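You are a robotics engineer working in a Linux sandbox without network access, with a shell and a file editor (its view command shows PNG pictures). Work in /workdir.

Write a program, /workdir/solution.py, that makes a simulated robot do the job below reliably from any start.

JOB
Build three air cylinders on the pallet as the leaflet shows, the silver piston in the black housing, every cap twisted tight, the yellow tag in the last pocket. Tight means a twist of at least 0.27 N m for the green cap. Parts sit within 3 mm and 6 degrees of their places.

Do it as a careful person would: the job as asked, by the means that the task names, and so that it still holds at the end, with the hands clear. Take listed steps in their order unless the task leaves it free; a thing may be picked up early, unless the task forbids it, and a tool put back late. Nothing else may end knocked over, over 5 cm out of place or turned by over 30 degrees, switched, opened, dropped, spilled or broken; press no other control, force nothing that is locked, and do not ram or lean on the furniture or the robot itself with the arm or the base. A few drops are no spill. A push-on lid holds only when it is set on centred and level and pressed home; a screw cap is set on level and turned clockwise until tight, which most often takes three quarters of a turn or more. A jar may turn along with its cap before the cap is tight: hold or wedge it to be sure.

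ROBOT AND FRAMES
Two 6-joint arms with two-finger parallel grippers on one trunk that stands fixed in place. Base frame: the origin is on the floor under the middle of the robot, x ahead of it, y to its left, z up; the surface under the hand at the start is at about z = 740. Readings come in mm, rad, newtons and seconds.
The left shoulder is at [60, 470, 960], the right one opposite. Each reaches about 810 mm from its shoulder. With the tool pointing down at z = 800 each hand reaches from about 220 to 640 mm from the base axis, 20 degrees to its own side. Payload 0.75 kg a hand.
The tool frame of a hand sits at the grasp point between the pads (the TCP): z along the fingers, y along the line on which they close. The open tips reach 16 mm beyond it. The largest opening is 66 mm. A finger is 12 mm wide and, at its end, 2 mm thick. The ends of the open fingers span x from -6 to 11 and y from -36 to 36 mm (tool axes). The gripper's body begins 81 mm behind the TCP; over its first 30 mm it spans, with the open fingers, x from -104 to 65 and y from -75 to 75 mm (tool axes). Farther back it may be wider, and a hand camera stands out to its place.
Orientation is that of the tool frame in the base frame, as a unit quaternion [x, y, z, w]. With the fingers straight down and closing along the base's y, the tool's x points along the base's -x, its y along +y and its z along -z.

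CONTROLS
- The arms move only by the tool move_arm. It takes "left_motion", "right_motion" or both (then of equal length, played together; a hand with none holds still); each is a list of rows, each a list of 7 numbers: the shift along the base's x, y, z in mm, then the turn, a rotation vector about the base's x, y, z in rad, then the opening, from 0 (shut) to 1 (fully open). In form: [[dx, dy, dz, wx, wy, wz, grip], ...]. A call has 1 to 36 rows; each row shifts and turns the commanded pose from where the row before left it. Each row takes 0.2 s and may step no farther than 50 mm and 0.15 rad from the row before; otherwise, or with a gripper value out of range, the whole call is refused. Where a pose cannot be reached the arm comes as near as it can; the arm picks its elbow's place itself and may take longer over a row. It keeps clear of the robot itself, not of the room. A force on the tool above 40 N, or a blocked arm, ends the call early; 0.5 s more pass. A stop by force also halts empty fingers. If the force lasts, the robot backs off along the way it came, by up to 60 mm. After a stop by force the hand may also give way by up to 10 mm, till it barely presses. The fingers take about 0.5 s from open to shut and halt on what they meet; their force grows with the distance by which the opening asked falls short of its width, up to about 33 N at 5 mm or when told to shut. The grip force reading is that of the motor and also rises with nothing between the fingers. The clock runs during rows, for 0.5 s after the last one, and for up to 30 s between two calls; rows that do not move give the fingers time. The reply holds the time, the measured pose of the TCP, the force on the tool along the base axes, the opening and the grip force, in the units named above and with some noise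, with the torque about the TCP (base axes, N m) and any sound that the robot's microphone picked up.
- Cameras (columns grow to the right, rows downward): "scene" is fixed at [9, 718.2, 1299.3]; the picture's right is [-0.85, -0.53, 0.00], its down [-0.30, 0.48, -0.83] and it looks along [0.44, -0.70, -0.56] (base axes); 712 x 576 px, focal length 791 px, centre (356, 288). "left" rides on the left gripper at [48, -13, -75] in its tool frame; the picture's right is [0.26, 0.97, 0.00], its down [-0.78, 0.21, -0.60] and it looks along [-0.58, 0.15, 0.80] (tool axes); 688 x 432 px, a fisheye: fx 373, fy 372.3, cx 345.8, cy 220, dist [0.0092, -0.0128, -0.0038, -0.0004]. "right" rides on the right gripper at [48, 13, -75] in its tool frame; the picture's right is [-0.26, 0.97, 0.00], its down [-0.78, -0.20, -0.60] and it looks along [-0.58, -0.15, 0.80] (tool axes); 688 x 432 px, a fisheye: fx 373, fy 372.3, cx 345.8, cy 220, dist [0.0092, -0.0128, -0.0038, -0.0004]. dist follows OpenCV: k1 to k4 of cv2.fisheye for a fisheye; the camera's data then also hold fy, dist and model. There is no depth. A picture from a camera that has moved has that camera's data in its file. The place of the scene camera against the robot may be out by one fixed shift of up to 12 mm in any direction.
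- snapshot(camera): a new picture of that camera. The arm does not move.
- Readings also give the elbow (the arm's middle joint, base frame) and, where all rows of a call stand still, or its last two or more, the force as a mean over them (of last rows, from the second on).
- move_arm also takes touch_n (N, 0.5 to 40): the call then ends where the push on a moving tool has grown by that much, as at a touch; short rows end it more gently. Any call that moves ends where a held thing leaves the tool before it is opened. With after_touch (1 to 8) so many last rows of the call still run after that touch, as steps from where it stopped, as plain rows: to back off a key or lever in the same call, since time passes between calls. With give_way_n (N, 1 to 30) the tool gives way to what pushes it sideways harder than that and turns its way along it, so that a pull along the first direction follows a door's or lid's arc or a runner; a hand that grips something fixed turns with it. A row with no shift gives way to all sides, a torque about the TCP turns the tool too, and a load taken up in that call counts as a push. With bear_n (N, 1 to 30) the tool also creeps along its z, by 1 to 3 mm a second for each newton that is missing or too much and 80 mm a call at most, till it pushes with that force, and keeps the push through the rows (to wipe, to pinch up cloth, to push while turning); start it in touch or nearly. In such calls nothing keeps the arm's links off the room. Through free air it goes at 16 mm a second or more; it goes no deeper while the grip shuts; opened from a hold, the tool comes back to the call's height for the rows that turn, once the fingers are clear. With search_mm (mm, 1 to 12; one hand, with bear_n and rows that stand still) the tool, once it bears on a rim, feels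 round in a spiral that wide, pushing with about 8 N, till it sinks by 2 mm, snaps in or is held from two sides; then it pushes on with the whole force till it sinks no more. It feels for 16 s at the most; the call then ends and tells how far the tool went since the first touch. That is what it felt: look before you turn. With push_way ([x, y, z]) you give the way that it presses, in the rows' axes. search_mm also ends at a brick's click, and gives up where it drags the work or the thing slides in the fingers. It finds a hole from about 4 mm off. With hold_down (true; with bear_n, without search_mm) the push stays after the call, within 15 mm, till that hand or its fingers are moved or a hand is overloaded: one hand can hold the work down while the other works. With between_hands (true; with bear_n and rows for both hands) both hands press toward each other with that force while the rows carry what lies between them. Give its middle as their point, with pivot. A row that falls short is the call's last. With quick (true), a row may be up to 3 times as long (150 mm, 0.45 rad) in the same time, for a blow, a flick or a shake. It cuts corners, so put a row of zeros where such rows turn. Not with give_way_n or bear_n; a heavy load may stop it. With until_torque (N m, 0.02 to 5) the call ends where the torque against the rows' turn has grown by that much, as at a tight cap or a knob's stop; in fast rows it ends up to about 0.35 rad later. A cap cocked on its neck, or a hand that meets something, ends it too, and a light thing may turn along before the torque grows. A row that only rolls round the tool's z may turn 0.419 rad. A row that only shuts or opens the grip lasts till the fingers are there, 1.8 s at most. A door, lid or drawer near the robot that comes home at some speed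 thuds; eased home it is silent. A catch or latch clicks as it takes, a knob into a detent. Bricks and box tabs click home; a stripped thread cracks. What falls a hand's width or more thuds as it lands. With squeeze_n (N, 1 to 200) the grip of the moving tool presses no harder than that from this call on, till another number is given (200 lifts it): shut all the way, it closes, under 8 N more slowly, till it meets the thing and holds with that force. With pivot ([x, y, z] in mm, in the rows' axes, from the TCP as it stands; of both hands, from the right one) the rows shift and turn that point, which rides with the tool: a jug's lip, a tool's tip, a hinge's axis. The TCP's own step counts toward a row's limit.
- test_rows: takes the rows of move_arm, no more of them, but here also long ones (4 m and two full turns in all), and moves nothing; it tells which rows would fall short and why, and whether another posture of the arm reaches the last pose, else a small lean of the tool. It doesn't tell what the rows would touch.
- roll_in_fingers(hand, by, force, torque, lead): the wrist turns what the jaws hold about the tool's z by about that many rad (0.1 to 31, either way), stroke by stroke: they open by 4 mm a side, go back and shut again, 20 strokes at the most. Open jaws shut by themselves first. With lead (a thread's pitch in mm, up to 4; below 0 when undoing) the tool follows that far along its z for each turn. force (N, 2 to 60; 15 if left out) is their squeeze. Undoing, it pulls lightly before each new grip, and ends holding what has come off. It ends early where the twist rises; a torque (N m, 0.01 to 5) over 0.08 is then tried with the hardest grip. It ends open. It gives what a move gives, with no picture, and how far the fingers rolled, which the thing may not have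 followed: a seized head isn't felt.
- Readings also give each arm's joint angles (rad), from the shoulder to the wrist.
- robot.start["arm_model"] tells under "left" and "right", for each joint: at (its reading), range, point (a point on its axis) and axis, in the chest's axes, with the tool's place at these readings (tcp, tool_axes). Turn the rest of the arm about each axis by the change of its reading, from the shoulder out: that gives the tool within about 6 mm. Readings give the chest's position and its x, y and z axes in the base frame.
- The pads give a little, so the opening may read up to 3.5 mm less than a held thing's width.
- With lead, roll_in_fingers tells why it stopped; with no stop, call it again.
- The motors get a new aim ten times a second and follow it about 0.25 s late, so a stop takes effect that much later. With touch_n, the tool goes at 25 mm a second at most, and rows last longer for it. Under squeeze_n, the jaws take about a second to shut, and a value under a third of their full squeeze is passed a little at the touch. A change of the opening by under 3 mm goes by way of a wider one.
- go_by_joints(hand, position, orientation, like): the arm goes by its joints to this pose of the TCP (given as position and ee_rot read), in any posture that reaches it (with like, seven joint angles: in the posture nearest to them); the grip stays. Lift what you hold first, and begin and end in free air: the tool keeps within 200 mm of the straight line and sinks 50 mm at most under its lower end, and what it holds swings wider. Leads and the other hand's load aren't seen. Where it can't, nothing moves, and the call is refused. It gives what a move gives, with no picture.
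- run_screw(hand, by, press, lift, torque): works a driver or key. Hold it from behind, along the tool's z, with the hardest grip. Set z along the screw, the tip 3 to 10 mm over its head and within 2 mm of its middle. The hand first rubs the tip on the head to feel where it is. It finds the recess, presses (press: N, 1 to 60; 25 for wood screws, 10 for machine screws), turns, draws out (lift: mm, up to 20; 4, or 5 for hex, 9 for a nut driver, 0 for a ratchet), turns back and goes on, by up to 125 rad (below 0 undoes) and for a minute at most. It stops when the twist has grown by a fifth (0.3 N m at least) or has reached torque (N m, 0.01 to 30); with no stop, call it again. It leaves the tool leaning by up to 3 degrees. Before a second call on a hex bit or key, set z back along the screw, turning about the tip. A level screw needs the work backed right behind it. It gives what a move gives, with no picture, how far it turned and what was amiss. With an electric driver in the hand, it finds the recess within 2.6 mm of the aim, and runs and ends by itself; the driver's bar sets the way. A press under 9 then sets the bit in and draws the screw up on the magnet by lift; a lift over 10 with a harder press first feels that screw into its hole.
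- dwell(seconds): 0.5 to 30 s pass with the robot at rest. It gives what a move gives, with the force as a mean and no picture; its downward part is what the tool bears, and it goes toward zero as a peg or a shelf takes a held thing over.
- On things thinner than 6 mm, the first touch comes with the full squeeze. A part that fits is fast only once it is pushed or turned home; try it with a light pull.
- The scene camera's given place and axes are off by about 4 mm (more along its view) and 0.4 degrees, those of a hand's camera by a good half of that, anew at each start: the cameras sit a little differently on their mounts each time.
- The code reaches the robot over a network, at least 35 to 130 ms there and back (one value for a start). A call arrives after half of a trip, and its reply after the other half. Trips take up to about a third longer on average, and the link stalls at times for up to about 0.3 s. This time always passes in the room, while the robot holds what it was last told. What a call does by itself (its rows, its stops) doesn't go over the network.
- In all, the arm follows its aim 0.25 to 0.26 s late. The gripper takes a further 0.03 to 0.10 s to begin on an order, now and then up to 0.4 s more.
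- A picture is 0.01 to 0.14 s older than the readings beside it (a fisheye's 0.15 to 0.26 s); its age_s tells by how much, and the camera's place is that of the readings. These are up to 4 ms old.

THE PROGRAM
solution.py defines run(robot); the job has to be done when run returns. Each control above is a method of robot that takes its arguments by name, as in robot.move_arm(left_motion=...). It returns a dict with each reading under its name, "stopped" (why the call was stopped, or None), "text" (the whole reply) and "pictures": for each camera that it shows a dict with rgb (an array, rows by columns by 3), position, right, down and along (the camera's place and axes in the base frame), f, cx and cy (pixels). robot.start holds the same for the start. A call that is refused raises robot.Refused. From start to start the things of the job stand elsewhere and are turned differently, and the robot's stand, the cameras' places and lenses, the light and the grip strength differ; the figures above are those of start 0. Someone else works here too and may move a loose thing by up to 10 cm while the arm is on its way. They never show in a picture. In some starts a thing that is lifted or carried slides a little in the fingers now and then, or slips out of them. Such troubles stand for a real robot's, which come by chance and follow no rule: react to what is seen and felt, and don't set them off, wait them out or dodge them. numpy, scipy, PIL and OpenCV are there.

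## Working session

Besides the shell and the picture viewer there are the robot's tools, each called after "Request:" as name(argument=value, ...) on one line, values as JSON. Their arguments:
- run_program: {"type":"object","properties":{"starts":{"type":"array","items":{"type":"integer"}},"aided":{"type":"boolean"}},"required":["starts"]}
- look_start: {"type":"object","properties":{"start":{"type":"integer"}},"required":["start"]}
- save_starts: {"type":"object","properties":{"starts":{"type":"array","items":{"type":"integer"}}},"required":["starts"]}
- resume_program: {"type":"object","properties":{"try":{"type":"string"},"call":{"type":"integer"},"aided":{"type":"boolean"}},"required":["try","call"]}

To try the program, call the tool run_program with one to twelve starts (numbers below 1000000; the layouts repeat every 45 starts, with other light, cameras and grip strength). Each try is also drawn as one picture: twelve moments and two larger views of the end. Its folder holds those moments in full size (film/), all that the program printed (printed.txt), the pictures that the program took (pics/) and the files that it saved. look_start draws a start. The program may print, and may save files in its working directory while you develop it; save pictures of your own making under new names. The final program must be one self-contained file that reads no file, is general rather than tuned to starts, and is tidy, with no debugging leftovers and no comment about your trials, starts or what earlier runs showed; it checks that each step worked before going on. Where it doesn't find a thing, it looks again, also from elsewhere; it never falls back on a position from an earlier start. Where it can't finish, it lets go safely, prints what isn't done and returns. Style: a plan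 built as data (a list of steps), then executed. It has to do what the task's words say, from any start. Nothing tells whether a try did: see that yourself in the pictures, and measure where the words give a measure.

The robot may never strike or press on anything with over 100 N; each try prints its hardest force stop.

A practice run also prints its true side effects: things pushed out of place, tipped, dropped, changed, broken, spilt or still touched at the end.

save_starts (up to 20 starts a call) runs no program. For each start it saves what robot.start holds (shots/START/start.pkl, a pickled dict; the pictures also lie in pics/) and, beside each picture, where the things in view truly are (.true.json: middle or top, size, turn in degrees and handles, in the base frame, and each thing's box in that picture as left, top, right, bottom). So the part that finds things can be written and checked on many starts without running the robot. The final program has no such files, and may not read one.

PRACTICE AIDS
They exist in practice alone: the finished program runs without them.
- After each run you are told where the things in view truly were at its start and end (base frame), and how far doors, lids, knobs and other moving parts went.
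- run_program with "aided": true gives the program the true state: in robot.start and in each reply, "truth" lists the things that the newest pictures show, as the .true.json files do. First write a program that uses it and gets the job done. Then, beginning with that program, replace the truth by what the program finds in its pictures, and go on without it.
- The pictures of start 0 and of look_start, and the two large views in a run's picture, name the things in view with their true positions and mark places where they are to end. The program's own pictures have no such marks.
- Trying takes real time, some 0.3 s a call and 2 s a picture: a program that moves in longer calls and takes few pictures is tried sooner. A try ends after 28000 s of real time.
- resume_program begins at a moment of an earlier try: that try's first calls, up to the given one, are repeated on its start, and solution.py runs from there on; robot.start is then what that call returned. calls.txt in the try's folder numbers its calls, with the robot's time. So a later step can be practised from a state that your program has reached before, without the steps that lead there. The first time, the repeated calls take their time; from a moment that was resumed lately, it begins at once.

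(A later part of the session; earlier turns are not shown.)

Request:
run_program(starts=[0,7,9,10,12,14,15,16,17,18,19,20], aided=true)

```text
start 0: the program ran to its end; ended at 1048 s after 722 calls; force stops 0; side effects: none; picture: runs/037_start0/film.png
truly, at the start (base frame, mm): assembly pallet middle [409.0, 147.0, 757.0], turned -174.0 degrees; red housing middle [250.0, 102.0, 752.0], turned -1.0 degrees; black piston middle [398.0, -125.0, 744.0], turned -157.0 degrees; bronze spring middle [274.0, -1.0, 748.0], turned 20.0 degrees; black housing middle [208.0, 31.0, 752.0], turned -128.0 degrees; silver piston middle [364.0, -82.0, 764.0], turned -18.0 degrees; bronze spring middle [276.0, 161.0, 748.0], turned 18.0 degrees; silver housing middle [481.0, 17.0, 752.0], turned -8.0 degrees; black piston middle [245.0, 205.0, 750.0], turned -169.0 degrees; bronze spring middle [334.0, 22.0, 748.0], turned -30.0 degrees; yellow data tag middle [235.0, 280.0, 749.0], turned -121.0 degrees; green cap middle [353.0, 301.0, 765.0], turned -98.0 degrees; green cap middle [424.0, 290.0, 765.0], turned -98.0 degrees; green cap middle [496.0, 280.0, 765.0], turned -98.0 degrees; piston holder middle [310.0, -60.0, 750.0], turned -91.0 degrees; cap holder middle [424.0, 290.0, 752.0], turned -98.0 degrees
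truly, at the end (base frame, mm): assembly pallet middle [409.0, 147.0, 757.0], turned -174.0 degrees; red housing middle [472.0, 117.0, 783.0], turned -3.0 degrees; black piston middle [347.0, 176.0, 784.0], turned -117.0 degrees; black housing middle [353.0, 107.0, 783.0], turned -83.0 degrees; bronze spring middle [346.0, 176.0, 786.0], turned 32.0 degrees; silver housing middle [347.0, 175.0, 783.0], turned 98.0 degrees; black piston middle [472.0, 117.0, 784.0], turned -135.0 degrees; bronze spring middle [473.0, 119.0, 786.0], turned -36.0 degrees; yellow data tag middle [465.0, 188.0, 780.0], turned -121.0 degrees; green cap middle [347.0, 175.0, 796.0], turned -21.0 degrees; green cap middle [472.0, 117.0, 796.0], turned 157.0 degrees; green cap middle [353.0, 107.0, 796.0], turned 38.0 degrees; red t-shirt middle [433.0, 468.0, 764.0]; cap holder middle [425.0, 290.0, 752.0], turned -98.0 degrees; white breadboard middle [510.0, -573.0, 746.0], turned -90.0 degrees; piston holder middle [310.0, -60.0, 750.0], turned -91.0 degrees
the cap turns but does not take; trying again
the cap has stopped without growing tighter first; trying again
the cap has stopped without growing tighter first; trying again

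start 7: the program ran to its end; ended at 1182 s after 833 calls; force stops 0; side effects: none; picture: runs/037_start7/film.png
truly, at the start (base frame, mm): assembly pallet middle [430.0, 7.0, 757.0], turned -93.0 degrees; red housing middle [550.0, -28.0, 752.0], turned 53.0 degrees; black piston middle [331.0, 19.0, 750.0], turned -12.0 degrees; bronze spring middle [332.0, 101.0, 748.0], turned -93.0 degrees; black housing middle [266.0, 63.0, 752.0], turned 64.0 degrees; silver piston middle [423.0, -202.0, 750.0], turned 155.0 degrees; bronze spring middle [565.0, -104.0, 748.0], turned 56.0 degrees; silver housing middle [248.0, -24.0, 752.0], turned -82.0 degrees; black piston middle [289.0, -190.0, 750.0], turned 12.0 degrees; bronze spring middle [334.0, -136.0, 762.0], turned 3.0 degrees; yellow data tag middle [565.0, 70.0, 749.0], turned 120.0 degrees; green cap middle [313.0, 160.0, 765.0], turned -76.0 degrees; green cap middle [383.0, 178.0, 765.0], turned -76.0 degrees; green cap middle [453.0, 195.0, 765.0], turned -76.0 degrees; piston holder middle [390.0, -145.0, 750.0], turned -90.0 degrees; cap holder middle [383.0, 178.0, 752.0], turned -76.0 degrees
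truly, at the end (base frame, mm): assembly pallet middle [428.0, 7.0, 757.0], turned -93.0 degrees; red housing middle [465.0, 64.0, 783.0], turned 53.0 degrees; black housing middle [461.0, -53.0, 783.0], turned 64.0 degrees; bronze spring middle [461.0, -54.0, 786.0], turned 74.0 degrees; silver housing middle [391.0, -50.0, 783.0], turned -85.0 degrees; yellow data tag middle [395.0, 67.0, 780.0], turned -135.0 degrees; green cap middle [391.0, -50.0, 796.0], turned -76.0 degrees; green cap middle [461.0, -53.0, 796.0], turned 173.0 degrees; green cap middle [465.0, 64.0, 796.0], turned 39.0 degrees; red t-shirt middle [483.0, 368.0, 764.0]; cap holder middle [383.0, 178.0, 752.0], turned -76.0 degrees; piston holder middle [390.0, -145.0, 750.0], turned -90.0 degrees
the right hand does not make out the pallet; trying again
the cap turns but does not take; trying again
the cap turns but does not take; trying again
the cap turns but does not take; trying again

start 9: the program ran to its end; ended at 1006 s after 693 calls; force stops 0; side effects: none; picture: runs/037_start9/film.png
truly, at the start (base frame, mm): assembly pallet middle [503.0, 27.0, 757.0], turned -94.0 degrees; red housing middle [370.0, 48.0, 752.0], turned 30.0 degrees; black piston middle [515.0, -168.0, 764.0], turned -118.0 degrees; bronze spring middle [342.0, 174.0, 748.0], turned 171.0 degrees; black housing middle [308.0, -67.0, 752.0], turned 83.0 degrees; silver piston middle [371.0, -187.0, 750.0], turned -127.0 degrees; bronze spring middle [550.0, -151.0, 762.0], turned -177.0 degrees; silver housing middle [287.0, 100.0, 752.0], turned -74.0 degrees; black piston middle [424.0, -213.0, 750.0], turned 8.0 degrees; bronze spring middle [569.0, -95.0, 748.0], turned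 119.0 degrees; yellow data tag middle [281.0, 201.0, 749.0], turned -109.0 degrees; green cap middle [431.0, 183.0, 765.0], turned -90.0 degrees; green cap middle [503.0, 182.0, 765.0], turned -90.0 degrees; green cap middle [575.0, 182.0, 765.0], turned -90.0 degrees; piston holder middle [440.0, -145.0, 750.0], turned -90.0 degrees; cap holder middle [503.0, 182.0, 752.0], turned -90.0 degrees
truly, at the end (base frame, mm): assembly pallet middle [502.0, 27.0, 757.0], turned -94.0 degrees; red housing middle [541.0, 84.0, 783.0], turned -34.0 degrees; black piston middle [541.0, 84.0, 784.0], turned -100.0 degrees; bronze spring middle [540.0, 85.0, 786.0], turned -111.0 degrees; black housing middle [534.0, -34.0, 783.0], turned 128.0 degrees; silver housing middle [463.0, -31.0, 783.0], turned -41.0 degrees; yellow data tag middle [471.0, 90.0, 780.0], turned 101.0 degrees; green cap middle [463.0, -31.0, 796.0], turned 77.0 degrees; green cap middle [534.0, -34.0, 796.0], turned 116.0 degrees; green cap middle [541.0, 84.0, 796.0], turned -153.0 degrees; red t-shirt middle [533.0, 368.0, 764.0]; piston holder middle [440.0, -145.0, 750.0], turned -90.0 degrees; cap holder middle [503.0, 183.0, 752.0], turned -91.0 degrees
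fit the silver piston (back right pocket): the silver piston is no longer under the hand
the cap turns but does not take; trying again

start 10: the program ran to its end; ended at 980 s after 646 calls; force stops 0; side effects: none; picture: runs/037_start10/film.png
truly, at the start (base frame, mm): assembly pallet middle [430.0, 60.0, 757.0], turned -90.0 degrees; red housing middle [301.0, 56.0, 752.0], turned -77.0 degrees; black piston middle [272.0, -162.0, 750.0], turned -167.0 degrees; bronze spring middle [564.0, -79.0, 747.0], turned -7.0 degrees; black housing middle [287.0, -24.0, 752.0], turned 118.0 degrees; silver piston middle [469.0, -113.0, 764.0], turned 19.0 degrees; bronze spring middle [559.0, -146.0, 748.0], turned 47.0 degrees; silver housing middle [297.0, 124.0, 752.0], turned 37.0 degrees; black piston middle [525.0, 12.0, 750.0], turned -127.0 degrees; bronze spring middle [571.0, 105.0, 748.0], turned -84.0 degrees; yellow data tag middle [236.0, 254.0, 749.0], turned -80.0 degrees; green cap middle [340.0, 198.0, 765.0], turned -89.0 degrees; green cap middle [412.0, 199.0, 765.0], turned -89.0 degrees; green cap middle [484.0, 201.0, 765.0], turned -89.0 degrees; piston holder middle [373.0, -122.0, 750.0], turned -88.0 degrees; cap holder middle [412.0, 199.0, 752.0], turned -89.0 degrees
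truly, at the end (base frame, mm): assembly pallet middle [429.0, 61.0, 757.0], turned -90.0 degrees; red housing middle [465.0, 120.0, 783.0], turned -76.0 degrees; black piston middle [466.0, 119.0, 784.0], turned -20.0 degrees; bronze spring middle [394.0, 3.0, 786.0], turned 68.0 degrees; black housing middle [465.0, 1.0, 783.0], turned 86.0 degrees; silver housing middle [394.0, 2.0, 783.0], turned 113.0 degrees; yellow data tag middle [394.0, 120.0, 780.0], turned -80.0 degrees; green cap middle [465.0, 120.0, 796.0], turned -77.0 degrees; green cap middle [394.0, 2.0, 796.0], turned -143.0 degrees; green cap middle [465.0, 1.0, 796.0], turned 84.0 degrees; red t-shirt middle [483.0, 418.0, 764.0]; cap holder middle [411.0, 201.0, 752.0], turned -89.0 degrees; piston holder middle [373.0, -122.0, 750.0], turned -88.0 degrees; white breadboard middle [560.0, -623.0, 746.0], turned -90.0 degrees
the right hand does not make out the pallet; trying again

start 12: the program ran to its end; ended at 974 s after 661 calls; force stops 0; side effects: none; picture: runs/037_start12/film.png
truly, at the start (base frame, mm): assembly pallet middle [436.0, -93.0, 757.0], turned -93.0 degrees; red housing middle [324.0, -104.0, 752.0], turned -72.0 degrees; black piston middle [454.0, -300.0, 750.0], turned -50.0 degrees; bronze spring middle [536.0, -35.0, 748.0], turned -163.0 degrees; black housing middle [246.0, -161.0, 752.0], turned -84.0 degrees; silver piston middle [309.0, -176.0, 750.0], turned 2.0 degrees; bronze spring middle [550.0, -181.0, 748.0], turned -10.0 degrees; silver housing middle [259.0, -96.0, 752.0], turned -102.0 degrees; black piston middle [336.0, -41.0, 750.0], turned -165.0 degrees; bronze spring middle [536.0, -78.0, 748.0], turned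 35.0 degrees; yellow data tag middle [292.0, 33.0, 749.0], turned -82.0 degrees; green cap middle [369.0, 48.0, 765.0], turned -81.0 degrees; green cap middle [440.0, 60.0, 765.0], turned -81.0 degrees; green cap middle [511.0, 71.0, 765.0], turned -81.0 degrees; cap holder middle [440.0, 60.0, 752.0], turned -81.0 degrees; piston holder middle [390.0, -245.0, 750.0], turned -90.0 degrees
truly, at the end (base frame, mm): assembly pallet middle [436.0, -93.0, 757.0], turned -93.0 degrees; red housing middle [474.0, -36.0, 783.0], turned 111.0 degrees; bronze spring middle [398.0, -149.0, 786.0], turned -84.0 degrees; black housing middle [467.0, -154.0, 783.0], turned 4.0 degrees; silver piston middle [468.0, -154.0, 784.0], turned -7.0 degrees; bronze spring middle [472.0, -37.0, 786.0], turned 24.0 degrees; silver housing middle [398.0, -150.0, 783.0], turned -98.0 degrees; black piston middle [474.0, -37.0, 784.0], turned -58.0 degrees; bronze spring middle [467.0, -154.0, 786.0], turned 153.0 degrees; yellow data tag middle [404.0, -31.0, 780.0], turned 102.0 degrees; green cap middle [474.0, -36.0, 796.0], turned -130.0 degrees; green cap middle [467.0, -154.0, 796.0], turned -113.0 degrees; green cap middle [398.0, -150.0, 796.0], turned 144.0 degrees; piston holder middle [390.0, -245.0, 750.0], turned -90.0 degrees; red t-shirt middle [483.0, 268.0, 764.0]
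looking again for a silver piston
fit the spring (back right pocket): the spring does not sit in its place
fit the yellow tag (front left pocket): the yellow tag is no longer under the hand
looking again for a yellow tag

start 14: the program ran to its end; ended at 1713 s after 1239 calls; force stops 0; side effects: none; picture: runs/037_start14/film.png
truly, at the start (base frame, mm): assembly pallet middle [430.0, -40.0, 757.0], turned -90.0 degrees; red housing middle [563.0, -111.0, 752.0], turned 90.0 degrees; black piston middle [332.0, 44.0, 750.0], turned 6.0 degrees; bronze spring middle [563.0, -56.0, 748.0], turned 173.0 degrees; black housing middle [322.0, -15.0, 752.0], turned -161.0 degrees; silver piston middle [423.0, -204.0, 764.0], turned 74.0 degrees; bronze spring middle [570.0, -171.0, 748.0], turned -165.0 degrees; silver housing middle [235.0, -14.0, 752.0], turned -67.0 degrees; black piston middle [326.0, -100.0, 750.0], turned -27.0 degrees; bronze spring middle [304.0, -235.0, 762.0], turned -161.0 degrees; yellow data tag middle [264.0, 148.0, 749.0], turned -124.0 degrees; green cap middle [368.0, 133.0, 765.0], turned -71.0 degrees; green cap middle [436.0, 156.0, 765.0], turned -71.0 degrees; green cap middle [504.0, 179.0, 765.0], turned -71.0 degrees; piston holder middle [384.0, -216.0, 750.0], turned -88.0 degrees; cap holder middle [436.0, 156.0, 752.0], turned -71.0 degrees
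truly, at the end (base frame, mm): assembly pallet middle [430.0, -40.0, 757.0], turned -90.0 degrees; red housing middle [228.0, -8.0, 760.0], turned 62.0 degrees; bronze spring middle [397.0, -103.0, 803.0], turned -127.0 degrees; black housing middle [464.0, -99.0, 783.0], turned -160.0 degrees; silver piston middle [464.0, -99.0, 784.0], turned 72.0 degrees; silver housing middle [395.0, -99.0, 783.0], turned -66.0 degrees; black piston middle [395.0, -99.0, 784.0], turned -62.0 degrees; bronze spring middle [462.0, -101.0, 803.0], turned -146.0 degrees; yellow data tag middle [264.0, 148.0, 749.0], turned -124.0 degrees; green cap middle [217.0, -2.0, 760.0], turned -119.0 degrees; green cap middle [435.0, 156.0, 765.0], turned -71.0 degrees; green cap middle [504.0, 179.0, 765.0], turned -72.0 degrees; red t-shirt middle [483.0, 318.0, 764.0]; piston holder middle [384.0, -216.0, 750.0], turned -88.0 degrees; cap holder middle [435.0, 157.0, 752.0], turned -72.0 degrees
the cap turns but does not take; trying again
the cap turns but does not take; trying again
the cap turns but does not take; trying again
the cap is not to be seen; trying again
the cap is not to be seen; trying again
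the cap is not to be seen; trying again
the cap is not to be seen; trying again
the cap is not to be seen; trying again
tighten the cylinder (back left pocket): the cap is not to be seen
looking again for a cylinder
looking again for a cylinder
looking again for a cylinder
looking again for a cylinder
looking again for a cylinder
looking again for a cylinder
looking again for a cylinder
looking again for a cylinder
tighten the cylinder (back left pocket): the cylinder does not come within reach
looking again for a cylinder
looking again for a cylinder
looking again for a cylinder
looking again for a cylinder
looking again for a cylinder
looking again for a cylinder
looking again for a cylinder
looking again for a cylinder
tighten the cylinder (back left pocket): the cylinder does not come within reach
looking again for a cylinder
looking again for a cylinder
looking again for a cylinder
looking again for a cylinder
looking again for a cylinder
looking again for a cylinder
looking again for a cylinder
looking again for a cylinder
tighten the cylinder (back left pocket): the cylinder does not come within reach
looking again for a cylinder
looking again for a cylinder
looking again for a cylinder
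looking again for a cylinder
looking again for a cylinder
looking again for a cylinder
looking again for a cylinder
looking again for a cylinder
tighten the cylinder (back left pocket): the cylinder does not come within reach
not done: tighten the cylinder (back left pocket)
not done: fit the green cap (back right pocket)
not done: tighten the cylinder (back right pocket)
not done: fit the green cap (front right pocket)
not done: tighten the cylinder (front right pocket)
not done: fit the yellow tag (front left pocket)

start 15: the program ran to its end; ended at 809 s after 523 calls; force stops 0; side effects: none; picture: runs/037_start15/film.png
truly, at the start (base frame, mm): assembly pallet middle [479.0, 57.0, 757.0], turned -88.0 degrees; red housing middle [363.0, 74.0, 752.0], turned -109.0 degrees; black piston middle [516.0, -151.0, 750.0], turned -34.0 degrees; bronze spring middle [572.0, 114.0, 748.0], turned -144.0 degrees; black housing middle [343.0, -16.0, 752.0], turned -111.0 degrees; silver piston middle [468.0, -148.0, 750.0], turned -137.0 degrees; bronze spring middle [346.0, -161.0, 748.0], turned -42.0 degrees; silver housing middle [306.0, 145.0, 752.0], turned -105.0 degrees; black piston middle [610.0, -13.0, 750.0], turned -119.0 degrees; bronze spring middle [357.0, 148.0, 748.0], turned -94.0 degrees; yellow data tag middle [425.0, 313.0, 749.0], turned -97.0 degrees; green cap middle [444.0, 229.0, 765.0], turned -103.0 degrees; green cap middle [514.0, 213.0, 765.0], turned -103.0 degrees; green cap middle [584.0, 197.0, 765.0], turned -103.0 degrees; piston holder middle [440.0, -95.0, 750.0], turned -90.0 degrees; cap holder middle [514.0, 213.0, 752.0], turned -103.0 degrees
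truly, at the end (base frame, mm): assembly pallet middle [479.0, 58.0, 757.0], turned -89.0 degrees; red housing middle [512.0, 119.0, 783.0], turned -94.0 degrees; black housing middle [516.0, -2.0, 783.0], turned -142.0 degrees; bronze spring middle [522.0, -6.0, 803.0], turned -132.0 degrees; silver housing middle [445.0, -3.0, 783.0], turned 137.0 degrees; black piston middle [445.0, -4.0, 784.0], turned -54.0 degrees; yellow data tag middle [425.0, 313.0, 749.0], turned -97.0 degrees; green cap middle [512.0, 119.0, 796.0], turned -94.0 degrees; green cap middle [342.0, 0.0, 744.0], turned -148.0 degrees; green cap middle [518.0, -4.0, 812.0], turned 153.0 degrees; red t-shirt middle [533.0, 418.0, 764.0]; cap holder middle [514.0, 213.0, 752.0], turned -103.0 degrees; piston holder middle [440.0, -95.0, 750.0], turned -90.0 degrees
fit the green cap (back right pocket): the green cap does not sit in its place
looking again for a green cap
fit the green cap (back right pocket): the back right pocket is not to be seen
fit the green cap (back right pocket): the back right pocket is not to be seen
fit the green cap (back right pocket): the back right pocket is not to be seen
fit the green cap (back right pocket): the back right pocket is not to be seen
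not done: fit the green cap (back right pocket)
not done: tighten the cylinder (back right pocket)
not done: fit the green cap (front right pocket)
not done: tighten the cylinder (front right pocket)
not done: fit the yellow tag (front left pocket)

start 16: the program ran to its end; ended at 1326 s after 994 calls; force stops 0; side effects: none; picture: runs/037_start16/film.png
truly, at the start (base frame, mm): assembly pallet middle [390.0, 157.0, 757.0], turned -93.0 degrees; red housing middle [521.0, 188.0, 752.0], turned -70.0 degrees; black piston middle [287.0, 47.0, 750.0], turned -149.0 degrees; bronze spring middle [240.0, -55.0, 747.0], turned 2.0 degrees; black housing middle [270.0, 137.0, 752.0], turned 112.0 degrees; silver piston middle [492.0, 71.0, 750.0], turned 172.0 degrees; bronze spring middle [334.0, -45.0, 748.0], turned -81.0 degrees; silver housing middle [228.0, 208.0, 752.0], turned 160.0 degrees; black piston middle [274.0, -30.0, 750.0], turned 12.0 degrees; bronze spring middle [511.0, -49.0, 748.0], turned -127.0 degrees; yellow data tag middle [288.0, 386.0, 749.0], turned 77.0 degrees; green cap middle [280.0, 299.0, 765.0], turned -85.0 degrees; green cap middle [351.0, 305.0, 765.0], turned -85.0 degrees; green cap middle [423.0, 311.0, 765.0], turned -85.0 degrees; piston holder middle [340.0, 5.0, 750.0], turned -90.0 degrees; cap holder middle [351.0, 305.0, 752.0], turned -85.0 degrees
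truly, at the end (base frame, mm): assembly pallet middle [391.0, 156.0, 757.0], turned -93.0 degrees; red housing middle [428.0, 214.0, 783.0], turned -55.0 degrees; black housing middle [423.0, 94.0, 783.0], turned 113.0 degrees; silver housing middle [352.0, 98.0, 783.0], turned 155.0 degrees; yellow data tag middle [359.0, 217.0, 780.0], turned 83.0 degrees; green cap middle [352.0, 98.0, 796.0], turned -100.0 degrees; green cap middle [423.0, 94.0, 796.0], turned 113.0 degrees; green cap middle [428.0, 214.0, 796.0], turned 35.0 degrees; cap holder middle [352.0, 305.0, 752.0], turned -85.0 degrees; red t-shirt middle [433.0, 518.0, 764.0]; white breadboard middle [510.0, -523.0, 746.0], turned -90.0 degrees
the right hand does not make out the pallet; trying again
the cap turns but does not take; trying again
the cap turns but does not take; trying again
the cap turns but does not take; trying again
tighten the cylinder (front right pocket): the left arm was stopped: stopped in row 8 (left hand): the held thing left the tool; the commanded pose is now the measured one
the cap turns but does not take; trying again

start 17: the program ran to its end; ended at 1068 s after 729 calls; force stops 0; side effects: none; picture: runs/037_start17/film.png
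truly, at the start (base frame, mm): assembly pallet middle [430.0, 10.0, 757.0], turned -90.0 degrees; red housing middle [543.0, 113.0, 752.0], turned -142.0 degrees; black piston middle [331.0, -189.0, 750.0], turned -169.0 degrees; bronze spring middle [308.0, -84.0, 748.0], turned 117.0 degrees; black housing middle [235.0, -74.0, 752.0], turned -97.0 degrees; silver piston middle [399.0, -215.0, 750.0], turned -149.0 degrees; bronze spring middle [527.0, -24.0, 748.0], turned -38.0 degrees; silver housing middle [287.0, -3.0, 752.0], turned 35.0 degrees; black piston middle [570.0, -19.0, 750.0], turned 20.0 degrees; bronze spring middle [347.0, -101.0, 748.0], turned -166.0 degrees; yellow data tag middle [299.0, 80.0, 749.0], turned 167.0 degrees; green cap middle [325.0, 186.0, 765.0], turned -81.0 degrees; green cap middle [396.0, 197.0, 765.0], turned -81.0 degrees; green cap middle [468.0, 208.0, 765.0], turned -81.0 degrees; piston holder middle [390.0, -145.0, 750.0], turned -90.0 degrees; cap holder middle [396.0, 197.0, 752.0], turned -81.0 degrees
truly, at the end (base frame, mm): assembly pallet middle [430.0, 9.0, 757.0], turned -90.0 degrees; red housing middle [464.0, 69.0, 783.0], turned -128.0 degrees; black housing middle [465.0, -49.0, 783.0], turned 157.0 degrees; bronze spring middle [396.0, -49.0, 786.0], turned 67.0 degrees; silver housing middle [396.0, -50.0, 783.0], turned 52.0 degrees; yellow data tag middle [394.0, 68.0, 780.0], turned 168.0 degrees; green cap middle [396.0, -50.0, 796.0], turned 171.0 degrees; green cap middle [465.0, -49.0, 796.0], turned 101.0 degrees; green cap middle [464.0, 69.0, 796.0], turned 97.0 degrees; red t-shirt middle [483.0, 368.0, 764.0]; cap holder middle [396.0, 197.0, 752.0], turned -81.0 degrees;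 piston holder middle [390.0, -145.0, 750.0], turned -90.0 degrees
the cap turns but does not take; trying again

start 18: the program ran to its end; ended at 567 s after 379 calls; force stops 0; side effects: none; picture: runs/037_start18/film.png
truly, at the start (base frame, mm): assembly pallet middle [430.0, -90.0, 757.0], turned -90.0 degrees; red housing middle [324.0, -71.0, 752.0], turned -172.0 degrees; black piston middle [245.0, -231.0, 764.0], turned -95.0 degrees; bronze spring middle [558.0, -282.0, 748.0], turned -38.0 degrees; black housing middle [267.0, -145.0, 752.0], turned -109.0 degrees; silver piston middle [279.0, -242.0, 764.0], turned 74.0 degrees; bronze spring middle [527.0, -15.0, 748.0], turned -152.0 degrees; silver housing middle [263.0, -16.0, 752.0], turned -90.0 degrees; black piston middle [519.0, -111.0, 750.0], turned -83.0 degrees; bronze spring middle [393.0, -314.0, 748.0], turned -150.0 degrees; yellow data tag middle [236.0, 83.0, 749.0], turned -114.0 degrees; green cap middle [362.0, 119.0, 765.0], turned -103.0 degrees; green cap middle [432.0, 102.0, 765.0], turned -103.0 degrees; green cap middle [502.0, 85.0, 765.0], turned -103.0 degrees; cap holder middle [432.0, 102.0, 752.0], turned -103.0 degrees; piston holder middle [375.0, -241.0, 750.0], turned -95.0 degrees
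truly, at the end (base frame, mm): assembly pallet middle [430.0, -90.0, 757.0], turned -90.0 degrees; red housing middle [465.0, -30.0, 783.0], turned 83.0 degrees; black piston middle [396.0, -149.0, 784.0], turned -16.0 degrees; bronze spring middle [466.0, -150.0, 786.0], turned -57.0 degrees; black housing middle [466.0, -150.0, 783.0], turned -110.0 degrees; bronze spring middle [467.0, -148.0, 803.0], turned -61.0 degrees; silver housing middle [396.0, -149.0, 783.0], turned -91.0 degrees; black piston middle [464.0, -30.0, 784.0], turned -18.0 degrees; bronze spring middle [464.0, -30.0, 786.0], turned 131.0 degrees; yellow data tag middle [236.0, 83.0, 749.0], turned -114.0 degrees; green cap middle [362.0, 119.0, 765.0], turned -103.0 degrees; green cap middle [432.0, 102.0, 765.0], turned -103.0 degrees; green cap middle [502.0, 85.0, 765.0], turned -103.0 degrees; piston holder middle [375.0, -241.0, 750.0], turned -95.0 degrees; red t-shirt middle [483.0, 268.0, 764.0]; cap holder middle [432.0, 102.0, 752.0], turned -103.0 degrees
fit the spring (back right pocket): the spring does not sit in its place
looking again for a spring
fit the spring (back right pocket): the spring does not sit in its place
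fit the spring (back right pocket): the spring does not sit in its place
looking again for a spring
looking again for a spring
fit the spring (front right pocket): there is no way to take the spring
fit the spring (front right pocket): there is no way to take the spring
fit the spring (front right pocket): there is no way to take the spring
fit the spring (front right pocket): there is no way to take the spring
fit the spring (front right pocket): there is no way to take the spring
not done: fit the spring (front right pocket)
not done: fit the green cap (back left pocket)
not done: tighten the cylinder (back left pocket)
not done: fit the green cap (back right pocket)
not done: tighten the cylinder (back right pocket)
not done: fit the green cap (front right pocket)
not done: tighten the cylinder (front right pocket)
not done: fit the yellow tag (front left pocket)

start 19: the program ran to its end; ended at 213 s after 122 calls; force stops 0; side effects: none; picture: runs/037_start19/film.png
truly, at the start (base frame, mm): assembly pallet middle [440.0, 104.0, 757.0], turned -87.0 degrees; red housing middle [547.0, 242.0, 752.0], turned 147.0 degrees; black piston middle [324.0, -98.0, 750.0], turned -175.0 degrees; bronze spring middle [278.0, -21.0, 762.0], turned -103.0 degrees; black housing middle [258.0, 118.0, 752.0], turned -179.0 degrees; silver piston middle [370.0, 27.0, 746.0], turned 21.0 degrees; bronze spring middle [571.0, -13.0, 748.0], turned 97.0 degrees; silver housing middle [323.0, 160.0, 752.0], turned -116.0 degrees; black piston middle [571.0, -100.0, 750.0], turned 67.0 degrees; bronze spring middle [340.0, 104.0, 748.0], turned -74.0 degrees; yellow data tag middle [516.0, 310.0, 749.0], turned -89.0 degrees; green cap middle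 [294.0, 289.0, 765.0], turned -99.0 degrees; green cap middle [365.0, 277.0, 765.0], turned -99.0 degrees; green cap middle [436.0, 265.0, 765.0], turned -99.0 degrees; piston holder middle [384.0, -38.0, 750.0], turned -89.0 degrees; cap holder middle [365.0, 277.0, 752.0], turned -99.0 degrees
truly, at the end (base frame, mm): assembly pallet middle [441.0, 102.0, 757.0], turned -87.0 degrees; red housing middle [471.0, 164.0, 783.0], turned 147.0 degrees; black piston middle [471.0, 164.0, 784.0], turned -103.0 degrees; bronze spring middle [278.0, -21.0, 762.0], turned -103.0 degrees; black housing middle [480.0, 45.0, 783.0], turned 16.0 degrees; silver piston middle [370.0, 27.0, 746.0], turned 21.0 degrees; bronze spring middle [571.0, -13.0, 748.0], turned 97.0 degrees; silver housing middle [410.0, 41.0, 783.0], turned -102.0 degrees; black piston middle [571.0, -100.0, 750.0], turned 67.0 degrees; bronze spring middle [340.0, 104.0, 748.0], turned -74.0 degrees; yellow data tag middle [516.0, 310.0, 749.0], turned -89.0 degrees; green cap middle [294.0, 289.0, 765.0], turned -99.0 degrees; green cap middle [365.0, 277.0, 765.0], turned -99.0 degrees; green cap middle [436.0, 265.0, 765.0], turned -99.0 degrees; cap holder middle [365.0, 277.0, 752.0], turned -99.0 degrees; red t-shirt middle [483.0, 468.0, 764.0]
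fit the silver piston (back right pocket): there is no way to take the silver piston
fit the silver piston (back right pocket): there is no way to take the silver piston
fit the silver piston (back right pocket): there is no way to take the silver piston
fit the silver piston (back right pocket): there is no way to take the silver piston
fit the silver piston (back right pocket): there is no way to take the silver piston
not done: fit the silver piston (back right pocket)
not done: fit the black piston (front right pocket)
not done: fit the spring (back left pocket)
not done: fit the spring (back right pocket)
not done: fit the spring (front right pocket)
not done: fit the green cap (back left pocket)
not done: tighten the cylinder (back left pocket)
not done: fit the green cap (back right pocket)
not done: tighten the cylinder (back right pocket)
not done: fit the green cap (front right pocket)
not done: tighten the cylinder (front right pocket)
not done: fit the yellow tag (front left pocket)

start 20: the program ran to its end; ended at 154 s after 103 calls; force stops 0; side effects: none; picture: runs/037_start20/film.png
truly, at the start (base frame, mm): assembly pallet middle [410.0, 81.0, 757.0], turned -91.0 degrees; red housing middle [272.0, 64.0, 752.0], turned -115.0 degrees; black piston middle [331.0, -51.0, 750.0], turned 28.0 degrees; bronze spring middle [517.0, 15.0, 748.0], turned 83.0 degrees; black housing middle [279.0, -7.0, 752.0], turned -82.0 degrees; silver piston middle [545.0, 111.0, 750.0], turned 156.0 degrees; bronze spring middle [568.0, -49.0, 748.0], turned -116.0 degrees; silver housing middle [292.0, 151.0, 752.0], turned -95.0 degrees; black piston middle [451.0, -166.0, 747.0], turned -131.0 degrees; bronze spring middle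 [526.0, -134.0, 748.0], turned -55.0 degrees; yellow data tag middle [252.0, 224.0, 749.0], turned -108.0 degrees; green cap middle [362.0, 242.0, 765.0], turned -78.0 degrees; green cap middle [432.0, 256.0, 765.0], turned -78.0 degrees; green cap middle [503.0, 271.0, 765.0], turned -78.0 degrees; piston holder middle [363.0, -102.0, 750.0], turned -89.0 degrees; cap holder middle [432.0, 256.0, 752.0], turned -78.0 degrees
truly, at the end (base frame, mm): assembly pallet middle [410.0, 81.0, 757.0], turned -91.0 degrees; red housing middle [272.0, 64.0, 752.0], turned -115.0 degrees; black piston middle [331.0, -51.0, 750.0], turned 28.0 degrees; bronze spring middle [517.0, 15.0, 748.0], turned 83.0 degrees; black housing middle [279.0, -7.0, 752.0], turned -82.0 degrees; silver piston middle [545.0, 111.0, 750.0], turned 156.0 degrees; bronze spring middle [568.0, -49.0, 748.0], turned -116.0 degrees; silver housing middle [292.0, 151.0, 752.0], turned -95.0 degrees; black piston middle [451.0, -166.0, 747.0], turned -131.0 degrees; bronze spring middle [526.0, -134.0, 748.0], turned -55.0 degrees; yellow data tag middle [252.0, 224.0, 749.0], turned -108.0 degrees; green cap middle [362.0, 242.0, 765.0], turned -78.0 degrees; green cap middle [432.0, 256.0, 765.0], turned -78.0 degrees; green cap middle [503.0, 271.0, 765.0], turned -78.0 degrees; piston holder middle [363.0, -102.0, 750.0], turned -89.0 degrees; cap holder middle [432.0, 256.0, 752.0], turned -78.0 degrees
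the right hand does not make out the pallet; trying again
the right hand does not make out the pallet; trying again
the right hand does not make out the pallet
not done: fit the red housing (back left pocket)
not done: fit the black housing (back right pocket)
not done: fit the silver housing (front right pocket)
not done: fit the black piston (back left pocket)
not done: fit the silver piston (back right pocket)
not done: fit the black piston (front right pocket)
not done: fit the spring (back left pocket)
not done: fit the spring (back right pocket)
not done: fit the spring (front right pocket)
not done: fit the green cap (back left pocket)
not done: tighten the cylinder (back left pocket)
not done: fit the green cap (back right pocket)
not done: tighten the cylinder (back right pocket)
not done: fit the green cap (front right pocket)
not done: tighten the cylinder (front right pocket)
not done: fit the yellow tag (front left pocket)
```

```bash
cd /workdir; ls; wc -l src/*; cat variants.json; cat build.sh
```

```text
__pycache__
build.sh
dev.py
ds.py
e.py
exp.py
exp10.py
exp14.py
exp16.py
exp17.py
exp24.py
exp25.py
exp26.py
exp28.py
exp34.py
exp37.py
head71.py
lay.py
lg.sh
lib.py
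mont.py
off.py
old
pair.py
pair2.py
pair3.py
pair4.py
pair5.py
pics
replay.py
rp.py
runs
shapefit.py
shots
show.py
solution.py
sp.py
src
src_old1
src_old2
src_old3
src_old4
st.py
start0
stiff.py
sub.py
t.py
t2.py
t3.py
t4.py
t5.py
t6.py
t7.py
tickets
top.py
truth.py
tw.py
v
variants.json
   124 src/a_geometry.py
   247 src/b_view.py
   272 src/c_arm.py
   179 src/d_pallet.py
   247 src/e_parts.py
    53 src/f_room.py
    79 src/g_survey.py
   304 src/h_bench.py
   200 src/i_planner.py
   219 src/j_handling.py
   158 src/k_twist.py
   124 src/l_job.py
  2206 total
["r37",[{"offset":[1.5,2.5,2.5,3.5]},{"offset":[1.5,2.5,2.5,3.5],"rub":2.5,"bare":1},{"offset":[1.5,2.5,2.5,3.5],"rub":4,"bare":1}]]
#!/bin/bash
# usage: build.sh [extra.py] -> development solution.py = src + extra ; build.sh final -> clean solution.py
cd /workdir
(echo "import sys; sys.path.insert(0,'/workdir'); import dev"; cat src/*.py) > lib.py
if [ "$1" = final ]; then cat src/*.py | grep -v '#DBG' > solution.py; else cat lib.py $1 > solution.py; fi
```

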